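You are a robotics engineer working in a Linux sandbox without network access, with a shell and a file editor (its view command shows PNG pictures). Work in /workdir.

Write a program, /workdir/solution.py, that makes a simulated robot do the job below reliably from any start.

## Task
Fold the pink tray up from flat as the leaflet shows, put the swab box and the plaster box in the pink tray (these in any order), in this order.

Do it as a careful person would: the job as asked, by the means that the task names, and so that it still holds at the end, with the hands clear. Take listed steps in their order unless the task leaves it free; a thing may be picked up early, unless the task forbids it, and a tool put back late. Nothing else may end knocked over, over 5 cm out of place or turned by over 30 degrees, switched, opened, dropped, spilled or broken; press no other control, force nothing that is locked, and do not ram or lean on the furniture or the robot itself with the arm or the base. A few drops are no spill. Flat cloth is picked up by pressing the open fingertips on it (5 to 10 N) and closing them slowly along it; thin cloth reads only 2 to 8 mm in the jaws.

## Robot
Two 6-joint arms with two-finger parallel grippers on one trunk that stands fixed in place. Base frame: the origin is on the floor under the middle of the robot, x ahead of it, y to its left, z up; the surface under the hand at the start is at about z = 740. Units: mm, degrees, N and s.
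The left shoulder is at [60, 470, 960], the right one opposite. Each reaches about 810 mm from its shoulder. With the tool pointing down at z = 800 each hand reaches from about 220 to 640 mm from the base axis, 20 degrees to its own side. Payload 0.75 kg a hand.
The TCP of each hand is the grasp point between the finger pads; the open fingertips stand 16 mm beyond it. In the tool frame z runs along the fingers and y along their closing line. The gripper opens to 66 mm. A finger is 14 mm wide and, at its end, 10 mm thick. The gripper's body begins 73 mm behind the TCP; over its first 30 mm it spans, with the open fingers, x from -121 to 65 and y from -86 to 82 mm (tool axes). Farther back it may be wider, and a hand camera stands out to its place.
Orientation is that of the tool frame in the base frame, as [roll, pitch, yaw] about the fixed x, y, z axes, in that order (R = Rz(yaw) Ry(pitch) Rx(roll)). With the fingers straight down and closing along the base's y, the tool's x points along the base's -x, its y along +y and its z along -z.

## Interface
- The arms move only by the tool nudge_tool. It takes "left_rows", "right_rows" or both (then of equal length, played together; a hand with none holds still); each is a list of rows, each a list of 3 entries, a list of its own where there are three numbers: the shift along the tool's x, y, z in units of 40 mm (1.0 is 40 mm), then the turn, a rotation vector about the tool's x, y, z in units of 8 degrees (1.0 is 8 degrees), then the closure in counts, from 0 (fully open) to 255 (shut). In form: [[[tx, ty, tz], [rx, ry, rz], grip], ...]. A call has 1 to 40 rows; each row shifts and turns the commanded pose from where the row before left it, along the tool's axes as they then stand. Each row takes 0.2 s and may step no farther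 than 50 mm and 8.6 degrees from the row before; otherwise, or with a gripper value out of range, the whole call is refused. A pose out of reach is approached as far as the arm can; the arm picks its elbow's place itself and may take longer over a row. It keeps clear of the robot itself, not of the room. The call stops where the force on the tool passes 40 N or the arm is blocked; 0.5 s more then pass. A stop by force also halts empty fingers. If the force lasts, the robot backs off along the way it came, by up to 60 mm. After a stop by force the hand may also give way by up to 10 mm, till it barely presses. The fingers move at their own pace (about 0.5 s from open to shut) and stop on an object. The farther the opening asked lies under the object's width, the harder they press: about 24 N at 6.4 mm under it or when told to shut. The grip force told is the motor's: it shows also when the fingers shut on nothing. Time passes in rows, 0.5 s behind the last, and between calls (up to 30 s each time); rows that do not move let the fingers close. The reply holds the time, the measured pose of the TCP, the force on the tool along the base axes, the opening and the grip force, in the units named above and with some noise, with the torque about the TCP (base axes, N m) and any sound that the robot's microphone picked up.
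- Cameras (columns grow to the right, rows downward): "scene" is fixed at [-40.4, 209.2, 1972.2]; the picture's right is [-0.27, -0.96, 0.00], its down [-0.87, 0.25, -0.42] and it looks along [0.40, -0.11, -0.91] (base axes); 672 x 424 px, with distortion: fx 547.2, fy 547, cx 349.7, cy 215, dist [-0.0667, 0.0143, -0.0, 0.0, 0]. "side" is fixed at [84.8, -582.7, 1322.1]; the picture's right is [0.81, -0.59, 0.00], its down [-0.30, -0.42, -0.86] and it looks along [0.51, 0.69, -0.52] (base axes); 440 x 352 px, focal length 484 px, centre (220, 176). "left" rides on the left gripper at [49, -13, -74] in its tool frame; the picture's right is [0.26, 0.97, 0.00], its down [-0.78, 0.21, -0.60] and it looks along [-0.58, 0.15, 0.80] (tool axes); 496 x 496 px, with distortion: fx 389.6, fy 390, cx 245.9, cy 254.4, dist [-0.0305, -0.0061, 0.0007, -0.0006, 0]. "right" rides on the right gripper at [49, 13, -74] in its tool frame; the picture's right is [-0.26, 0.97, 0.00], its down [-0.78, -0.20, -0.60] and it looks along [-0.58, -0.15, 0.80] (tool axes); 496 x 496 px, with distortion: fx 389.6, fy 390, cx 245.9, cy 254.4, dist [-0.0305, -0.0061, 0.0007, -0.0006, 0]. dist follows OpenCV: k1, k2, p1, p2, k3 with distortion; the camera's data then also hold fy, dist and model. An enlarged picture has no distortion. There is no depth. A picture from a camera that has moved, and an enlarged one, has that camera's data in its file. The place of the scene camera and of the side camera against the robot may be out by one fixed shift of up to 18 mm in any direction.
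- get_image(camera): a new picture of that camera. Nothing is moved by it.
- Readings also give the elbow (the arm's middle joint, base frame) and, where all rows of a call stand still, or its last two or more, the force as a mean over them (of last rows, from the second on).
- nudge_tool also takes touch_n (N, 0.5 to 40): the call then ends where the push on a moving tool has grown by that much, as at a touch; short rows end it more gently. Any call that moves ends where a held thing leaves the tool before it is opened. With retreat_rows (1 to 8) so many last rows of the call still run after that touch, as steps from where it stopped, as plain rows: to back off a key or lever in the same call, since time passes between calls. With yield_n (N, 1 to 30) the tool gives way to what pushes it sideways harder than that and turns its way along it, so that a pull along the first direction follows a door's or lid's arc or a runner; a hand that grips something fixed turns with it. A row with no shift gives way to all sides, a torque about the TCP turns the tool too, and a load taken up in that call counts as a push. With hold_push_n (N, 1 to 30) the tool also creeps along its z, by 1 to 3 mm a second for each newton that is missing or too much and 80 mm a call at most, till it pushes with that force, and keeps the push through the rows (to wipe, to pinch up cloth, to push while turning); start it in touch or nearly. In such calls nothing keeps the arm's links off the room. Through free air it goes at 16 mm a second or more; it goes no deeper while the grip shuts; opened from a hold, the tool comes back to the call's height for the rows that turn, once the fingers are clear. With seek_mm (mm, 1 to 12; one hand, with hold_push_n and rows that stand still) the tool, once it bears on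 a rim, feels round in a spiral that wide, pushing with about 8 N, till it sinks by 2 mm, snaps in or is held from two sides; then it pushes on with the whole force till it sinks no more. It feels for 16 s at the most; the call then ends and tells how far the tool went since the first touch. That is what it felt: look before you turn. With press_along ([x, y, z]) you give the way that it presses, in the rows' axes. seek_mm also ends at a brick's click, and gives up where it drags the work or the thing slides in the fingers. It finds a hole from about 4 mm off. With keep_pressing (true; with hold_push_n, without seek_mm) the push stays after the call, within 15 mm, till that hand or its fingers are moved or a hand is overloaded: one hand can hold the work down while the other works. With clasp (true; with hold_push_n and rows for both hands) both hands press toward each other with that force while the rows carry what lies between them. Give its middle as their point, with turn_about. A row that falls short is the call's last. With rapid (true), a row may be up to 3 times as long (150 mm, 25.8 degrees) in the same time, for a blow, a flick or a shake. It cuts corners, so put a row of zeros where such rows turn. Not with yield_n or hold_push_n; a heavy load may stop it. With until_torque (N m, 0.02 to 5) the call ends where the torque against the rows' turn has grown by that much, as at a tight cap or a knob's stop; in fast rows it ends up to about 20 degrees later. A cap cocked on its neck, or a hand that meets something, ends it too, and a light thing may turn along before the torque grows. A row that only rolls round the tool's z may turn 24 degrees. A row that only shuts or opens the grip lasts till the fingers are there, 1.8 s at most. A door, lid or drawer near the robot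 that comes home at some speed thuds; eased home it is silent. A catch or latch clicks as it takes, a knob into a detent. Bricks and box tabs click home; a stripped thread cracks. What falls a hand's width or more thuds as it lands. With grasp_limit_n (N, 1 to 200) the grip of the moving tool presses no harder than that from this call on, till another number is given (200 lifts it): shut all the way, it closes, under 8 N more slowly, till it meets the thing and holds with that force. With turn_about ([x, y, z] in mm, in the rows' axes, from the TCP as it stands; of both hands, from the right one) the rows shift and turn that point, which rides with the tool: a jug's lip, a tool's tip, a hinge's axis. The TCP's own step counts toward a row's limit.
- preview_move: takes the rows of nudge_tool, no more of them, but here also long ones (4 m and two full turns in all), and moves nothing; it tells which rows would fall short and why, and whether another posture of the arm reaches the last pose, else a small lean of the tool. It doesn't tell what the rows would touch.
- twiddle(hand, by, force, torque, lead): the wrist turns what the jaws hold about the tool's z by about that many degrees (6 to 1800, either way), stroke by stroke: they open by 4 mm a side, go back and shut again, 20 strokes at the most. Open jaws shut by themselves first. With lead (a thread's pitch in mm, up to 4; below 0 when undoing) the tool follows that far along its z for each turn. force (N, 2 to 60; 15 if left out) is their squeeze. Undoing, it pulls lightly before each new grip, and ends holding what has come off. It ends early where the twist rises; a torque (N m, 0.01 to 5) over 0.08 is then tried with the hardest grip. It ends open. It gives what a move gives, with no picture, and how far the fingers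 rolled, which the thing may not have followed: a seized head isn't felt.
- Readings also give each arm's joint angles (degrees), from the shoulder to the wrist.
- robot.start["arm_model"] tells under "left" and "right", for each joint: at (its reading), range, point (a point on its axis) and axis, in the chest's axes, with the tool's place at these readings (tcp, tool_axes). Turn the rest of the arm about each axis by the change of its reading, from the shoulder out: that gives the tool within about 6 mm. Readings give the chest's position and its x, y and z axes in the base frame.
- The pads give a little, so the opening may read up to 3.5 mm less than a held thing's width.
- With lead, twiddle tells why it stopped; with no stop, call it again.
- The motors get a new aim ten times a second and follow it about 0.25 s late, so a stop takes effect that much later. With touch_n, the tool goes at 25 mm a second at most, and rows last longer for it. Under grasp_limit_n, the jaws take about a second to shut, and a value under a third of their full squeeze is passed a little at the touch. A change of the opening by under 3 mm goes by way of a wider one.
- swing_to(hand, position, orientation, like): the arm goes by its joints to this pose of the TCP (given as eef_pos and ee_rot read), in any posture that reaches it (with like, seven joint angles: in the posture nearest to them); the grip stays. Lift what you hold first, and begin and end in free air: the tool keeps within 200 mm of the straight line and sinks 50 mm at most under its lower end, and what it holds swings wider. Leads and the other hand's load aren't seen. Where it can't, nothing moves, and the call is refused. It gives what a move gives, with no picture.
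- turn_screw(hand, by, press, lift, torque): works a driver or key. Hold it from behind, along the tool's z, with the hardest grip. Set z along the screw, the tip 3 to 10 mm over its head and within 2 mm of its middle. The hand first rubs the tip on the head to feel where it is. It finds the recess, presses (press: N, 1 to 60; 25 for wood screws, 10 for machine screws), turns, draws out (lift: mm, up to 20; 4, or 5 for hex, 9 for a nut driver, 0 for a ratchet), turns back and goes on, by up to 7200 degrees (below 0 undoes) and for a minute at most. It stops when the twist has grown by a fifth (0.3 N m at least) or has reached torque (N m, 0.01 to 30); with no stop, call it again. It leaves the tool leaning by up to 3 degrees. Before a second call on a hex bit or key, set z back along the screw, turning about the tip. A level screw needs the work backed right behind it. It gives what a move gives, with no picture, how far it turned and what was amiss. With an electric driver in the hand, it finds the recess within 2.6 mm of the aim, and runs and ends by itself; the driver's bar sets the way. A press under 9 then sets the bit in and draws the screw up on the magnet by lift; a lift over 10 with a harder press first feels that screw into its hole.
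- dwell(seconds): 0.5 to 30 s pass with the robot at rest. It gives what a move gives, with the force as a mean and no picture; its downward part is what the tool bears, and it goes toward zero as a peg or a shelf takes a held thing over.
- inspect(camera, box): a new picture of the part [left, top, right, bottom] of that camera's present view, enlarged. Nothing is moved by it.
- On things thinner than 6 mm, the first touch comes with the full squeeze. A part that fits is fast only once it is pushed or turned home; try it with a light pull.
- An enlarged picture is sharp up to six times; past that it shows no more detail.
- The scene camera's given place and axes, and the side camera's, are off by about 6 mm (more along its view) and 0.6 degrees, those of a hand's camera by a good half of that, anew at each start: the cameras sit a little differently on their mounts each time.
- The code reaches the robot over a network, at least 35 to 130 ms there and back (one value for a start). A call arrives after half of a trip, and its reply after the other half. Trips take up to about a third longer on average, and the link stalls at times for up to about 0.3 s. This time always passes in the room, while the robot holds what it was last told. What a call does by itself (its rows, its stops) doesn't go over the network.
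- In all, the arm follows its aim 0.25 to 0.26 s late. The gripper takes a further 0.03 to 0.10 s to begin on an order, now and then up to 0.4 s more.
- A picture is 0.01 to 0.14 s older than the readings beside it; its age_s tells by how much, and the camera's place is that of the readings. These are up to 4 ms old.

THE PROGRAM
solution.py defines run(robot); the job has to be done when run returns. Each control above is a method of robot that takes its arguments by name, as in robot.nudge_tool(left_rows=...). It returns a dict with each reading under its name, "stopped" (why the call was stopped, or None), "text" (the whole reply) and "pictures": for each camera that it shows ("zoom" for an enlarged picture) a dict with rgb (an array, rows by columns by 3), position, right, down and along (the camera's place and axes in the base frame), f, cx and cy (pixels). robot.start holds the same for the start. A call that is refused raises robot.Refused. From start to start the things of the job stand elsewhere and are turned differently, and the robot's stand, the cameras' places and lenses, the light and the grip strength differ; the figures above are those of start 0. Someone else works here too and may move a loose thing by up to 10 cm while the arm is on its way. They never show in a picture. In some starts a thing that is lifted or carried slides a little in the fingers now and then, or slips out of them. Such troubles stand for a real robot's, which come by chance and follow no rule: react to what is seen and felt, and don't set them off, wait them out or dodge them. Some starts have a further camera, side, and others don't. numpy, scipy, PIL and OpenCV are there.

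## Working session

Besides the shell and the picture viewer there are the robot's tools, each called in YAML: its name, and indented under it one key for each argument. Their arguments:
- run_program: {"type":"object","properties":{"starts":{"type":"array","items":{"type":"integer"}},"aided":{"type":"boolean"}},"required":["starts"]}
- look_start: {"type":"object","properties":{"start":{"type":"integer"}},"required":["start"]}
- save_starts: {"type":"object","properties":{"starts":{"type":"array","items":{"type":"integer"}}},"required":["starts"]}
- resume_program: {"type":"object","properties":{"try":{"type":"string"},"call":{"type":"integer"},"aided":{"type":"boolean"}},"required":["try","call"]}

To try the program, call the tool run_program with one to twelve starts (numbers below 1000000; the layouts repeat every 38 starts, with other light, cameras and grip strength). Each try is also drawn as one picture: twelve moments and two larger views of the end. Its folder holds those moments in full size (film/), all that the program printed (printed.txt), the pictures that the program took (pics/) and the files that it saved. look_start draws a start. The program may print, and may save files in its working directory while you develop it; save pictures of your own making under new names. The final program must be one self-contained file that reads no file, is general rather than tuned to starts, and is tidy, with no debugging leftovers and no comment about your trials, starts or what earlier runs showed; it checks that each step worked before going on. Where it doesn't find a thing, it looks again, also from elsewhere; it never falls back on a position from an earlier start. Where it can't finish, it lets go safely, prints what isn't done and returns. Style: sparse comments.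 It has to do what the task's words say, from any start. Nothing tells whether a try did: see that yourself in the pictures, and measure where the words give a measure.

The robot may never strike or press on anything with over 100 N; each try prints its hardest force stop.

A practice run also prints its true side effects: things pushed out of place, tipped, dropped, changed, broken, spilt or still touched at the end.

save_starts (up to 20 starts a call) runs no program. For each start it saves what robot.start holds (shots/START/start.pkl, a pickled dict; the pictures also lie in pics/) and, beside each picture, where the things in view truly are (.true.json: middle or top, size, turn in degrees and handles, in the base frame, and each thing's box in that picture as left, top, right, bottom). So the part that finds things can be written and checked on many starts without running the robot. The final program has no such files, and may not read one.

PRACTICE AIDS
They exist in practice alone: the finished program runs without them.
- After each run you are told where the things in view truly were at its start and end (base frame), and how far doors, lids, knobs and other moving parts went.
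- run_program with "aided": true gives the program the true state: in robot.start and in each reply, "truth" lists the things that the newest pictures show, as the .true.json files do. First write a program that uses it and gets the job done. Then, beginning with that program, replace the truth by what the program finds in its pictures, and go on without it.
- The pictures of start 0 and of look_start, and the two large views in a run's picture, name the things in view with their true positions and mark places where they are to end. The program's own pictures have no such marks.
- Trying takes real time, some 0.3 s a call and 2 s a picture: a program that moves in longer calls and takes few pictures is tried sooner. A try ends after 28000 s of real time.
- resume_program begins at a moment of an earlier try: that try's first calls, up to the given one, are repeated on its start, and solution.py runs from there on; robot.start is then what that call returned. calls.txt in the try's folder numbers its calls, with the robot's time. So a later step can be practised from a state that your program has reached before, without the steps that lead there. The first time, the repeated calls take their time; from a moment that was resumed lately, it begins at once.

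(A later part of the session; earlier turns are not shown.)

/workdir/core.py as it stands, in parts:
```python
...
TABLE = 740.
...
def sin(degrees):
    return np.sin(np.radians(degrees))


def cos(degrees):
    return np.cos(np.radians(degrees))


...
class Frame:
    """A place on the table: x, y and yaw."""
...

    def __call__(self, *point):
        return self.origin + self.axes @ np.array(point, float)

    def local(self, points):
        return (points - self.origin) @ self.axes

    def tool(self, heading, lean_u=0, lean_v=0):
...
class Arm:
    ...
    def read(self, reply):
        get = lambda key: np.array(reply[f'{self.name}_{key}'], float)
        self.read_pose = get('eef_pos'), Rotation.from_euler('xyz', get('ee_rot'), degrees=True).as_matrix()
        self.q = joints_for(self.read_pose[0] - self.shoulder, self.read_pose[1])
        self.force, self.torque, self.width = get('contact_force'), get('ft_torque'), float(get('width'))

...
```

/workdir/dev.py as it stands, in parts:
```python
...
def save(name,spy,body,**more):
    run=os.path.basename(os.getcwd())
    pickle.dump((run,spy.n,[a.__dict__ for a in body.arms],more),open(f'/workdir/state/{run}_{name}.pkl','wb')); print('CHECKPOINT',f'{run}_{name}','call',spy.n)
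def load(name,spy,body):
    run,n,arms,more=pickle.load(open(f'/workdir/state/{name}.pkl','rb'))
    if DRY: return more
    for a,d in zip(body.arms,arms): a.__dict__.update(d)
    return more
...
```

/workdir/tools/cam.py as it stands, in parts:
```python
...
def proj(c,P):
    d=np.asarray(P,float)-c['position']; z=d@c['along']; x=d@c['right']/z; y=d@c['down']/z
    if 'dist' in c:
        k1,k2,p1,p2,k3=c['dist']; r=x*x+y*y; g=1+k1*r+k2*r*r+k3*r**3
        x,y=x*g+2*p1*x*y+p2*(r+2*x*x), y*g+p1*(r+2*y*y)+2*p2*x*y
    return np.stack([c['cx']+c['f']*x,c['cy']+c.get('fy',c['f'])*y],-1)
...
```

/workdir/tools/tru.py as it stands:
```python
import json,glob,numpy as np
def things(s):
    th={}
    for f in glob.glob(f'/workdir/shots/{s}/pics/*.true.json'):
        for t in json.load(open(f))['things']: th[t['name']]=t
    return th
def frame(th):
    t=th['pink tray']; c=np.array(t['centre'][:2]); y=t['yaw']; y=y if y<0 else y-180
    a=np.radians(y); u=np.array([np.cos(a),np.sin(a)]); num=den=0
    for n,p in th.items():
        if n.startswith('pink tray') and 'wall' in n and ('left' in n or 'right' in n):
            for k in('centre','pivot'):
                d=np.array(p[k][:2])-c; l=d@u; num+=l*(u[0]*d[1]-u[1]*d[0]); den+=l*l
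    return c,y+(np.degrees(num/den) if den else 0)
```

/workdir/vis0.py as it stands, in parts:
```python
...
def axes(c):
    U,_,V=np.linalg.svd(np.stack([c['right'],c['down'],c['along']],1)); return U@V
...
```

save_starts:
  starts: [78,79,80,81,82,83,84,85,86,87,88,89,90,91,92,93,94,95,96,97]

```text
shots/78: start.pkl, pics/000_scene.true.json, pics/000_right.true.json, pics/000_left.true.json, pics/000_side.true.json
shots/79: start.pkl, pics/000_scene.true.json, pics/000_right.true.json, pics/000_left.true.json, pics/000_side.true.json
shots/80: start.pkl, pics/000_scene.true.json, pics/000_right.true.json, pics/000_left.true.json, pics/000_side.true.json
shots/81: start.pkl, pics/000_scene.true.json, pics/000_right.true.json, pics/000_left.true.json, pics/000_side.true.json
shots/82: start.pkl, pics/000_scene.true.json, pics/000_right.true.json, pics/000_left.true.json, pics/000_side.true.json
shots/83: start.pkl, pics/000_scene.true.json, pics/000_right.true.json, pics/000_left.true.json, pics/000_side.true.json
shots/84: start.pkl, pics/000_scene.true.json, pics/000_right.true.json, pics/000_left.true.json, pics/000_side.true.json
shots/85: start.pkl, pics/000_scene.true.json, pics/000_right.true.json, pics/000_left.true.json, pics/000_side.true.json
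shots/86: start.pkl, pics/000_scene.true.json, pics/000_right.true.json, pics/000_left.true.json, pics/000_side.true.json
shots/87: start.pkl, pics/000_scene.true.json, pics/000_right.true.json, pics/000_left.true.json, pics/000_side.true.json
shots/88: start.pkl, pics/000_scene.true.json, pics/000_right.true.json, pics/000_left.true.json, pics/000_side.true.json
shots/89: start.pkl, pics/000_scene.true.json, pics/000_right.true.json, pics/000_left.true.json, pics/000_side.true.json
shots/90: start.pkl, pics/000_scene.true.json, pics/000_right.true.json, pics/000_left.true.json, pics/000_side.true.json
shots/91: start.pkl, pics/000_scene.true.json, pics/000_right.true.json, pics/000_left.true.json, pics/000_side.true.json
shots/92: start.pkl, pics/000_scene.true.json, pics/000_right.true.json, pics/000_left.true.json, pics/000_side.true.json
shots/93: start.pkl, pics/000_scene.true.json, pics/000_right.true.json, pics/000_left.true.json, pics/000_side.true.json
shots/94: start.pkl, pics/000_scene.true.json, pics/000_right.true.json, pics/000_left.true.json, pics/000_side.true.json
shots/95: start.pkl, pics/000_scene.true.json, pics/000_right.true.json, pics/000_left.true.json, pics/000_side.true.json
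shots/96: start.pkl, pics/000_scene.true.json, pics/000_right.true.json, pics/000_left.true.json, pics/000_side.true.json
shots/97: start.pkl, pics/000_scene.true.json, pics/000_right.true.json, pics/000_left.true.json, pics/000_side.true.json
```

```bash
cd /workdir
cat > /tmp/col.py <<'E'
import sys,pickle; sys.path[:0]=['/workdir','/workdir/tools']
import numpy as np,cv2,tru,cam
from core import Frame
np.set_printoptions(precision=2,suppress=True,linewidth=170)
R=[]
for n in range(98):
    st=pickle.load(open(f'/workdir/shots/{n}/start.pkl','rb')); th=tru.things(n); c=st['pictures']['scene']
    im=cv2.GaussianBlur(c['rgb'].astype(np.float32),(0,0),.8)+3
    f=np.dstack([np.log(im[...,0]/im[...,1]),np.log(im[...,2]/im[...,1]),im.mean(2)])
    def samp(P):
        uv=np.round(cam.proj(c,P)).astype(int); ok=(uv[:,0]>=0)&(uv[:,1]>=0)&(uv[:,0]<672)&(uv[:,1]<424); return f[uv[ok,1],uv[ok,0]]
    def med(s): s=s[s[:,2]>.6*np.percentile(s[:,2],80)]; return np.median(s,0)
    cc,y=tru.frame(th); T=Frame(*cc,y)
    pink=med(samp(np.array([T(u,v,1) for u in range(-130,131,8) for v in range(-70,71,8)])))
    G=np.array([(x,yy,740) for x in range(280,600,8) for yy in range(-400,400,8)],float); l=T.local(G)
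    wood=med(samp(G[(abs(l[:,0])>215)|(abs(l[:,1])>135)]))
    o=[wood,pink-wood*[1,1,0]]
    for b in 'swab box','plaster box':
        B=Frame(*th[b]['centre'][:2],th[b]['yaw']); s=samp(np.array([B(u,v,36) for u in range(-40,41,3) for v in range(-55,56,3)]))
        d=s[:,0]-wood[0]; s=s[d<-.35] if b[0]=='s' else s[d>.14]
        o.append(np.median(s,0)-wood*[1,1,0] if len(s)>60 else np.full(3,np.nan))
    o=np.array(o); o[1:,2]/=wood[2]; R.append(o.ravel())
R=np.array(R); print('wood a b I | pink | green | orange')
for p in 0,5,50,95,100: print(p,np.nanpercentile(R,p,axis=0))
print(np.argsort(R[:,0])[[0,1,-2,-1]],np.argsort(R[:,1])[[0,1,-2,-1]],np.argsort(R[:,2])[[0,1,-2,-1]],np.argsort(R[:,4])[[0,1,-2,-1]])
E
python /tmp/col.py
```

```text
wood a b I | pink | green | orange
0 [ 0.09 -0.5  56.49  0.04  0.35  0.95 -0.58  0.02  0.51  0.15 -0.28  0.79]
5 [ 0.15 -0.48 70.51  0.09  0.39  1.04 -0.57  0.08  0.66  0.15 -0.26  0.86]
50 [ 0.22 -0.39 83.72  0.11  0.43  1.29 -0.53  0.12  0.93  0.17 -0.18  1.1 ]
95 [  0.29  -0.31 112.09   0.12   0.46   1.49  -0.49   0.15   1.15   0.19  -0.14   1.3 ]
100 [  0.33  -0.24 129.68   0.15   0.49   1.69  -0.44   0.19   1.23   0.21  -0.11   1.44]
[31 81 57 32] [20 58 81 74] [82 13 67  6] [10 74 31 12]
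```

```bash
cd /workdir && cat > see.py <<'E'
from core import *

# ---------------------------------------------------------------- shapes

CARD, WALL, STRIP = 1.6, 47., 4.8
HALF_LENGTH, HALF_WIDTH, EAR_HINGE, BLANK = 90.8, 61., 88.4, 188.8
PANELS = np.array([46.9, STRIP, 46.3])
BOX = np.array([54., 86, 36])
EAR = np.array([(0, 2.5), (0, 45.6), (32.6, 43.6), (57.5, 30), (57.5, 6.3), (53.6, 2.5)])
SIDE = [np.array(half + [(r, -v) for r, v in half[::-1]]) for half in (
    [(0, 62.5), (46.9, 62.5)], [(0, 60), (4.8, 59)],
    [(0, 59), (46.3, 55.7), (46.3, 44), (48.3, 42.5), (48.3, 22.5), (46.3, 21)])]
BOXES = ('swab box', 'plaster box')

# A tray is x, y, yaw and its hinges; ends are -1 (front) and 1 (back), sides -1 (left) and 1 (right).
WALLS = {-1: 3, 1: 4}
EARS = {(-1, -1): 5, (-1, 1): 6, (1, -1): 7, (1, 1): 8}
FLAPS = {-1: [9, 10, 11], 1: [12, 13, 14]}
SIGNS = (-1, 1)


def tray_shape(tray):
    """The card's faces and the cut edges that may face up."""
    faces = [np.array([(u * HALF_LENGTH, v * HALF_WIDTH, 0) for u, v in ((1, 1), (1, -1), (-1, -1), (-1, 1))])]
    cuts = []
    for end in SIGNS:
        a, foot = tray[WALLS[end]], end * HALF_WIDTH * Y
        up, inward = np.array([0, end * cos(a), sin(a)]), np.array([0, -end * sin(a), cos(a)])
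        faces.append(foot + np.array([(-89, 0), (-89, 47.2), (89, 47.2), (89, 0)]) @ [X, up])
        cuts.append(faces[-1][1:3])
        for side in SIGNS:
            b = tray[EARS[end, side]]
            faces.append(foot + side * EAR_HINGE * X + EAR @ [side * cos(b) * X + sin(b) * inward, up])
            if tray[FLAPS[side]].sum() < 140:
                cuts.append(faces[-1][1:4])
    for side in SIGNS:
        foot = side * HALF_LENGTH * X
        for outline, length, a in zip(SIDE, PANELS, np.cumsum(tray[FLAPS[side]])):
            way = np.array([side * cos(a), 0, sin(a)])
            faces.append(foot + outline @ [way, Y])
            foot = foot + length * way
    frame = Frame(*tray[:3])
    return [[frame.world(points + CARD / 2 * Z) for points in part] for part in (faces, cuts)]


def box_shape(box, size=BOX, floor=0):
    ring = np.array([(1, 1, 0), (1, -1, 0), (-1, -1, 0), (-1, 1, 0)]) * size / 2 + floor * Z
    low = Frame(*box).world(ring)
    top = low + size[2] * Z
    return [top] + [np.array([low[i - 1], low[i], top[i], top[i - 1]]) for i in range(4)], []


# ---------------------------------------------------------------- pictures

WOOD = np.array([.22, -.39], np.float32)
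TINTS = {'wood': (0, 0), 'tray': (.11, .43), 'swab box': (-.53, .12), 'plaster box': (.19, -.22),
         'grey': (-.22, .39), 'yellow': (-.08, -.6)}


def blur(image, sigma):
    return cv2.GaussianBlur(image.astype(np.float32), (0, 0), sigma)


class View:
    """A picture, its camera, and how much each pixel looks like each thing (-1 to 1)."""

    def __init__(self, picture):
        f, rgb = picture['f'], picture['rgb']
        self.lens = np.array([[f, 0, picture['cx']], [0, picture.get('fy', f), picture['cy']], [0, 0, 1.]])
        if 'dist' in picture:
            rgb = cv2.undistort(rgb, self.lens, np.array(picture['dist'], float))
        self.place = np.array(picture['position'], float)
        self.axes = Rotation.from_matrix(np.stack([picture[k] for k in ('right', 'down', 'along')], 1)).as_matrix()
        self.image = blur(rgb, .8) + 3
        tint, light = np.log(self.image[..., ::2] / self.image[..., 1:2]), self.image.mean(2)
        wood, bright = WOOD, 80
        for _ in range(4):
            near = (np.linalg.norm(tint[::4, ::4] - wood, axis=2) < .2) & (light[::4, ::4] > 35)
            if near.sum() > 200:
                wood, bright = np.median(tint[::4, ::4][near], 0), np.median(light[::4, ::4][near])
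        far = np.array([np.hypot(*np.moveaxis(tint - wood - np.float32(t), 2, 0)) for t in TINTS.values()])
        sure = np.clip(light / bright * 6 - 1.8, 0, 1)
        self.like = {name: sure * np.clip(10 * (np.delete(far, i, 0).min(0) - far[i]), -1, 1)
                     for i, name in enumerate(TINTS)}
        for name in BOXES:
            self.like[name] += 1.4 * self.like['grey'].clip(0) * (blur(self.like[name] > .5, 6) > .1)
        grey = rgb.mean(2)
        self.rough = np.minimum(blur(np.abs(blur(grey, .6) - blur(grey, 1.6)), 1.2) / bright / .06, 1).astype(np.float32)

    def pixels(self, points):
        seen = (points - self.place) @ self.axes @ self.lens.T
        return seen[..., :2] / np.maximum(seen[..., 2:], 1)

    def rays(self, pixels):
        return np.c_[pixels, np.ones(len(pixels))] @ np.linalg.inv(self.lens).T

    def plan(self, name, height=0):
        """The likeness as it lies on the table's map."""
        spots = self.pixels(np.dstack([MAP, np.full(MAP.shape[:2], TABLE + height)])).astype(np.float32)
        return cv2.remap(self.like[name], spots, None, cv2.INTER_LINEAR)

    def masks(self, shape):
        faces, cuts = ([np.round(self.pixels(points) * 16).astype(np.int32) for points in part] for part in shape)
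        inside, edges = np.zeros((2, *self.rough.shape), np.uint8)
        for face in faces:
            cv2.fillPoly(inside, [face], 1, shift=4)
        cv2.polylines(edges, cuts, False, 1, shift=4)
        return inside, edges

    def score(self, name, shape):
        inside, edges = self.masks(shape)
        return sum(cv2.mean(image, mask)[0] * cv2.countNonZero(mask) * weight
                   for image, mask, weight in ((self.like[name], inside, 1), (self.rough, edges, 6)))


CELL = 4
MAP = np.stack(np.meshgrid(np.arange(180., 720, CELL), np.arange(-480., 481, CELL), indexing='ij'), 2)


def climb(score, guess, reach, scan=()):
    """The best state near a guess; scan gives whole ranges to try first."""
    best, top = np.array(guess, float), score(guess)

    def attempt(index, values):
        nonlocal best, top
        for value in values:
            trial = best.copy()
            trial[index] = value
            worth = score(trial)
            if worth > top:
                best, top = trial, worth

    for shrink in 1, .7, .5, .3, .2, .12, .06:
        for index in np.flatnonzero(reach):
            attempt(index, best[index] + np.array([-1, -.4, .4, 1]) * reach[index] * shrink)
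        for index, values in scan if shrink > .6 else ():
            attempt(index, values)
    return best


def peak(view, name, height, width):
    """Where on the table a thing's colour lies thickest."""
    heap = blur(view.plan(name, height).clip(0), width / CELL)
    return MAP[np.unravel_index(heap.argmax(), heap.shape)]
E
python - <<'E'
s=open('/workdir/core.py').read()
s=s.replace("""    def __call__(self, *point):
        return self.origin + self.axes @ np.array(point, float)
""","""    def __call__(self, *point):
        return self.world(np.array(point, float))

    def world(self, points):
        return self.origin + points @ self.axes.T
""")
open('/workdir/core.py','w').write(s)
E
cat > /tmp/t1.py <<'E'
import sys,pickle,time; sys.path[:0]=['/workdir','/workdir/tools']
from see import *
import tru
np.set_printoptions(precision=1,suppress=True,linewidth=170)
E=[];ims=[];t0=time.time()
for n in range(98):
    st=pickle.load(open(f'/workdir/shots/{n}/start.pkl','rb')); th=tru.things(n); V=View(st['pictures']['scene'])
    g=np.r_[peak(V,'tray',0,60),-90,np.zeros(12)]
    t=climb(lambda p:V.score('tray',tray_shape(p)),g,np.r_[40,40,20,np.zeros(12)],[(2,np.arange(-180,0,8))])
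    c,y=tru.frame(th); e=[*(t[:2]-c),t[2]-y]
    for b in BOXES:
        p=climb(lambda p:V.score(b,box_shape(p)),np.r_[peak(V,b,30,18),0],[12,12,10],[(2,np.arange(-90,90,10))])
        e+=[*(p[:2]-th[b]['centre'][:2]-e[:2]),(p[2]-th[b]['yaw']+90)%180-90]
    E.append(e); e=np.abs(e)
    if e[:2].max()>28 or e[2]>2 or e[3:].max()>6: print(n,np.array(E[-1]))
    if n in(31,81,57,32,20,82,74,9):
        ims.append(np.uint8(np.dstack([V.plan('tray').clip(0)+V.plan('plaster box').clip(0),V.plan('swab box').clip(0)+V.plan('plaster box').clip(0)*.6+V.plan('wood').clip(0)*.3,V.plan('tray').clip(0)+V.plan('wood').clip(0)*.4]).clip(0,1)[::-1,::-1]*255))
print(np.median(np.abs(E),0),time.time()-t0)
from PIL import Image
Image.fromarray(np.vstack([np.hstack(ims[:4]),np.hstack(ims[4:])])).resize((1446,405)).save('/workdir/view/m.png')
E
python /tmp/t1.py
```

```text
2 [-6.2 16.  -0.1  2.2  4.  11.  -5.   5.6  3. ]
4 [-20.   -7.5   1.1   0.8  -1.1   1.    6.8  -5.5  50.8]
13 [  17.2    9.     0.4    2.4    2.2    1.2  -53.2 -289.6    2. ]
15 [  5.    1.4   0.4  10.2  -6.6 -72.    2.4   6.8   3.2]
16 [-3.  10.3 -0.5  6.   4.2 -2.   4.5 -5.7  0.2]
17 [ 2.  17.8  0.3 -1.4 -0.8 -1.8 -0.8 -3.7 12.6]
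21 [-2.8 -1.3 -0.2  2.  -1.6 -0.2  1.4 -0.9 -8.4]
25 [-12.   -8.8   0.6   7.   -0.1  -1.    3.1   2.7  -1.5]
27 [ 10.    6.1  -0.3   9.3   7.6 -49.    0.6   0.5  -2. ]
28 [ 0.3 -7.2  0.3  2.6  0.8  3.  -9.   9.9  1. ]
29 [7.  8.8 0.5 4.4 2.6 1.2 2.4 3.6 7.2]
31 [ 19.   31.9  -0.9   2.4  -2.1  -1.  -16.    4.5 -86. ]
34 [ 11.  -12.4  -0.2  11.4   5.7  -1.    0.2  -1.1   3. ]
35 [ 25.8   9.1   0.9   2.4   1.8   0.    6.6   1.9 -15. ]
40 [ 1.8 11.  -0.1  0.4  1.   0.8 17.2 -9.4  3. ]
41 [-1.1 13.3 -0.1  7.8  1.6  0.2 -4.5  3.5  5.9]
44 [ -9.8  15.2  -0.7  -2.   -3.7  -0.3 -20.6 -14.2 -88.5]
55 [  4.9 -16.4   0.7  -2.6  -1.    5.    5.2  15.6 -31.8]
59 [-9.8 14.2 -0.2 -5.   2.8 -7.  -4.   4.8 -2.2]
60 [10.  16.8 -0.1 -0.8  1.9  0.  -4.4  6.9 -2.3]
61 [  2.8 -14.2   0.7  -5.    2.    4.   -5.    9.6   0. ]
64 [-11.5  32.5   1.1  15.  -12.6   0.8  14.1 -13.9   3.5]
67 [-17.8  -0.8  -0.1  -2.5  -3.2  -2.   -3.8  -8.8  -2.8]
68 [  8.  -10.8  -0.1   6.   28.2  59.   -1.6   1.   -1. ]
71 [  11.1   14.9   -0.2    6.7   40.1   -7.8 -211.9 -246.3   -8.2]
73 [ 6.  -5.  -0.2  0.   1.   3.  -4.4  6.7 -0.2]
74 [-21.8  -4.8   1.1   0.8   3.6   0.5   5.5   6.1   0.8]
79 [ 8.8 18.9  0.4 -0.2  3.2  0.8 -8.2  2.4  5.8]
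80 [  14.1   -6.2   -0.2    3.2    1.4   -0.8  -77.1 -289.4   83.2]
90 [  7.1  28.    0.4  21.1 -33.6  31.   -7.3 -35.2   1.2]
94 [  6.8   2.    0.1   3.6   3.7   0.2   7.9  21.4 -65.2]
96 [-11.    6.2  -0.4  -0.1  -1.1  -1.4   1.    4.8  12.2]
[8.  9.  0.3 1.7 1.7 1.2 1.9 1.9 2.2] 80.0190544128418
```

View /workdir/view/m.png

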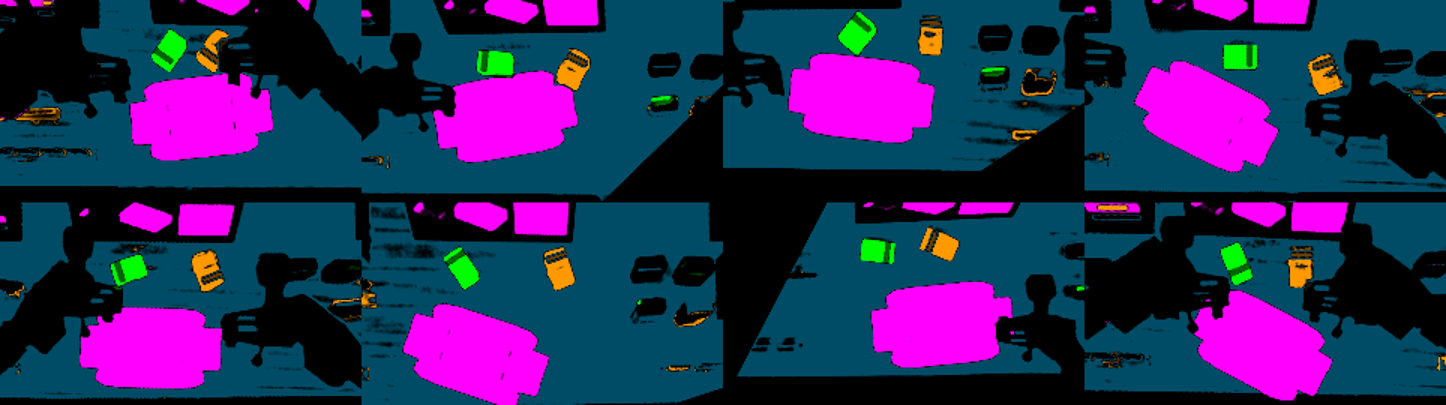

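```bash
cd /workdir && ls && wc -l core.py cal.py job.py see.py dev.py vis0.py solution.py
```

```text
__pycache__
cal.py
core.py
dev.py
full_aided.py
job.py
lib0.py
mot.py
pics
runs
see.py
shots
solution.py
start0
state
tools
view
vis0.py
  243 core.py
   28 cal.py
  159 job.py
  144 see.py
   47 dev.py
   65 vis0.py
   37 solution.py
  723 total
```

```bash
cd /workdir && cat core.py
```

```text
import cv2
import numpy as np
from scipy import ndimage
from scipy.spatial.transform import Rotation

TABLE = 740.
X, Y, Z = np.eye(3)
TIP = np.array([0, 0, 16.])


class Trouble(Exception):
    """The job cannot go on."""


def turn(degrees):
    return Rotation.from_rotvec(np.radians(degrees)).as_matrix()


def turn_of(matrix):
    return np.degrees(Rotation.from_matrix(matrix).as_rotvec())


def sin(degrees):
    return np.sin(np.radians(degrees))


def cos(degrees):
    return np.cos(np.radians(degrees))


def about_y(a):
    return np.array([[cos(a), 0, sin(a)], [0, 1, 0], [-sin(a), 0, cos(a)]])


def about_z(a):
    return np.array([[cos(a), -sin(a), 0], [sin(a), cos(a), 0], [0, 0, 1]])


class Frame:
    """A place on the table: x, y and yaw."""

    def __init__(self, x, y, yaw):
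        self.pose = np.array([x, y, yaw], float)
        self.origin = np.array([x, y, TABLE])
        self.axes = about_z(yaw)

    def __call__(self, *point):
        return self.world(np.array(point, float))

    def world(self, points):
        return self.origin + points @ self.axes.T

    def local(self, points):
        return (points - self.origin) @ self.axes

    def tool(self, heading, lean_u=0, lean_v=0):
        """Fingers down, camera side toward heading, wrist leaning by so many degrees."""
        return self.axes @ turn([-lean_v, lean_u, 0]) @ about_z(heading) @ np.diag([1., -1, -1])


# ---------------------------------------------------------------- arms

UPPER_ARM, FOREARM, HAND = np.array([59.5, 0, 300]), 300., 199.8
LOWEST = np.array([-170, -100, 16, -150, 6, -171])
HIGHEST = np.array([170, 67, 172, 150, 122, 171])
GIVE = np.array([.34, .16, .16, .9, .29, 1.8])
PLAY = np.array([.08, .85, .2, .2, .25, .2])
DRAG = np.array([.07, .16, .2, .08, .12, .05])


def chain(q):
    """Joint places and axes, TCP and tool axes, all from the shoulder."""
    waist = about_z(q[0])
    upper = waist @ about_y(q[1])
    fore = upper @ about_y(q[2])
    rolled = fore @ about_z(q[3])
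    tool = rolled @ about_y(q[4]) @ about_z(q[5])
    elbow = upper @ UPPER_ARM
    wrist = elbow + FOREARM * fore[:, 2]
    places = np.array([0 * Z, 0 * Z, elbow, elbow, wrist, wrist])
    axes = np.array([Z, waist[:, 1], waist[:, 1], fore[:, 2], rolled[:, 1], tool[:, 2]])
    return places, axes, wrist + HAND * tool[:, 2], tool


def joints_for(tcp, tool):
    wrist = tcp - HAND * tool[:, 2]
    upper = np.linalg.norm(UPPER_ARM)
    bend = (wrist @ wrist - upper ** 2 - FOREARM ** 2) / (2 * upper * FOREARM)
    bend = np.degrees(np.arccos(np.clip(bend, -1, 1)))
    waist, slope, inner, crank = np.degrees(np.arctan2(
        [wrist[1], np.hypot(*wrist[:2]), FOREARM * sin(bend), UPPER_ARM[0]],
        [wrist[0], wrist[2], upper + FOREARM * cos(bend), UPPER_ARM[2]]))
    m = (about_z(waist) @ about_y(slope - inner + bend)).T @ tool
    hand = np.arctan2([m[1, 2], np.hypot(m[0, 2], m[1, 2]), m[2, 1]], [m[0, 2], m[2, 2], -m[2, 0]])
    return np.r_[waist, slope - inner - crank, bend + crank, np.degrees(hand)]


def torques(q, force, torque=np.zeros(3)):
    places, axes, tcp, _ = chain(q)
    return np.cross(axes, tcp - places) @ force / 1000 + axes @ torque


def weight_torques(q):
    places, axes, _, tool = chain(q)
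    masses = ((8, places[2] / 2, 1), (7.5, (places[2] + places[4]) / 2, 2), (10, places[4] + 110 * tool[:, 2], 4))
    arms = sum(n * (np.arange(6) <= last)[:, None] * (middle - places) for n, middle, last in masses)
    return (axes * np.cross(arms, -Z)).sum(1) / 1000


class Arm:
    """Plans in true coordinates and offsets joint errors, play and softness in its commands."""

    def __init__(self, name, reply):
        self.name = name
        self.side = -1 if name == 'left' else 1
        self.shoulder = np.array(reply['chest position']) + [60, -470 * self.side, 0]
        self.errors = np.zeros(22)
        self.play, self.slack, self.plan = PLAY.copy(), np.zeros(6), []
        self.read(reply)
        self.command = self.sent = self.aim = self.q
        self.bend = np.zeros(6)
        self.opening, self.push = self.told = self.width, np.zeros(3)

    def read(self, reply):
        get = lambda key: np.array(reply[f'{self.name}_{key}'], float)
        self.read_pose = get('eef_pos'), Rotation.from_euler('xyz', get('ee_rot'), degrees=True).as_matrix()
        self.q = joints_for(self.read_pose[0] - self.shoulder, self.read_pose[1])
        self.force, self.torque, self.width = get('contact_force'), get('ft_torque'), float(get('width'))

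    def pose(self, q=None, errors=None):
        q = self.q if q is None else q
        e = self.errors if errors is None else errors
        tcp, tool = chain(q + e[:6] + e[6:12] * weight_torques(q))[2:]
        return self.shoulder + e[12:15] + tcp, tool

    def point(self, at=TIP, q=None):
        tcp, tool = self.pose(q)
        return tcp + tool @ at

    def solve(self, point, tool, at=TIP, give=18):
        """Joint angles; where the arm is too short the wrist leans up to give degrees toward the shoulder."""
        e = self.errors
        axis = np.cross(point - self.shoulder, Z)
        for lean in np.arange(0, give + .1, .25):
            leaning = turn(lean * axis / np.linalg.norm(axis)) @ tool
            q = joints_for(point - leaning @ at - self.shoulder - e[12:15], leaning)
            q = q - e[:6] - e[6:12] * weight_torques(q)
            if q[1] < HIGHEST[1] - 2 and q[2] > LOWEST[2] + 5:
                break
        return q

    def reaches(self, q, margin=0):
        return bool((q > LOWEST + margin).all() and (q < HIGHEST - margin).all())

    def add(self, q, opening=None, push=None):
        if not self.reaches(q):
            raise Trouble(f'the {self.name} hand cannot reach its work {q.round()}')
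        self.aim = q
        self.opening = self.opening if opening is None else opening
        self.push = self.push if push is None else np.array(push, float)
        self.plan.append((q, self.opening, self.push))

    def line(self, point=None, tool=None, at=TIP, opening=None, push=None, step=20, rows=1):
        start, before, opened, pushed = self.point(at, self.aim), self.pose(self.aim)[1], self.opening, self.push
        shift = 0 * start if point is None else point - start
        spin = 0 * start if tool is None else turn_of(before.T @ tool)
        more = 0 * start if push is None else push - pushed
        rows = int(np.ceil(max(rows, np.linalg.norm(shift) / step, np.linalg.norm(spin) / 5, np.linalg.norm(more) / 4)))
        for k in np.arange(1, rows + 1) / rows:
            self.add(self.solve(start + k * shift, before @ turn(k * spin), at),
                     None if opening is None else opened + k * (opening - opened), pushed + k * more)

    def swing(self, point, tool, at=TIP, opening=None):
        start, end = self.aim, self.solve(point, tool, at)
        change = np.abs(end - start)
        rows = int(np.ceil(max(1, np.linalg.norm(point - self.point(at, start)) / 28, change[:3].max() / 4, change.max() / 6)))
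        for k in np.arange(1, rows + 1) / rows:
            self.add(start + k * (end - start), opening, (0, 0, 0))

    def wait(self, rows):
        for _ in range(rows):
            self.add(self.aim)

    def row(self, q, opening, push):
        bend = GIVE * torques(q, push)
        loading = (bend - self.bend) * (np.abs(bend) > np.abs(self.bend))
        self.slack = np.clip(self.slack + (q - self.sent + loading) / (.3 if push.any() else .12), -1, 1)
        self.sent, self.bend, self.told = q, bend, (opening, push)
        command = q + bend + (self.play + DRAG) * self.slack
        place, axes = chain(self.command)[2:]
        while True:
            tcp, tool = chain(command)[2:]
            shift, spin = (tcp - place) @ axes / 40, turn_of(axes.T @ tool) / 8
            if np.linalg.norm(shift) < 1.2 and np.linalg.norm(spin) < 1.05:
                break
            command = command + .1 * (self.command - command)
        self.command = command
        return [shift.tolist(), spin.tolist(), int(np.clip(round(255 * (1 - opening / 66)), 0, 255))]

    def forget(self):
        """Drops what is planned but not yet sent."""
        self.plan = []
        self.aim, self.opening, self.push = self.sent, *self.told

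    def learn(self, cut_short):
        if cut_short:
            self.command = self.sent = self.q
            self.slack, self.bend, self.told = np.zeros(6), np.zeros(6), (self.told[0], np.zeros(3))
            self.forget()
        if cut_short or self.push.any():
            return
        bent = GIVE * torques(self.q, self.force, self.torque)
        miss = (self.q - bent - self.command + self.play * self.slack) / (1 + (bent / .4) ** 2)
        self.command = self.command + .3 * miss
        self.play = np.clip(self.play - .1 * miss * self.slack, 0, 1.5)


class Body:
    def __init__(self, robot):
        self.robot = robot
        self.left, self.right = self.arms = Arm('left', robot.start), Arm('right', robot.start)

    def take(self, reply):
        self.reply = reply
        for arm in self.arms:
            arm.read(reply)
        return reply

    def move(self, **options):
        """Plays both arms' plans together."""
        busy = [arm for arm in self.arms if arm.plan]
        length = max((len(arm.plan) for arm in busy), default=0)
        plans = {arm: arm.plan + arm.plan[-1:] * (length - len(arm.plan)) for arm in busy}
        for arm in busy:
            arm.plan = []
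        for first in range(0, length, 40):
            rows = {f'{arm.name}_rows': [arm.row(*step) for step in plans[arm][first:first + 40]] for arm in busy}
            reply = self.take(self.robot.nudge_tool(**rows, **options))
            cut_short = reply['stopped'] or ('out of reach' in reply['text'] and 'out of reach')
            for arm in self.arms if reply['stopped'] else busy:
                arm.learn(cut_short)
            if cut_short:
                raise Trouble(f'a move was cut short ({cut_short})')
```

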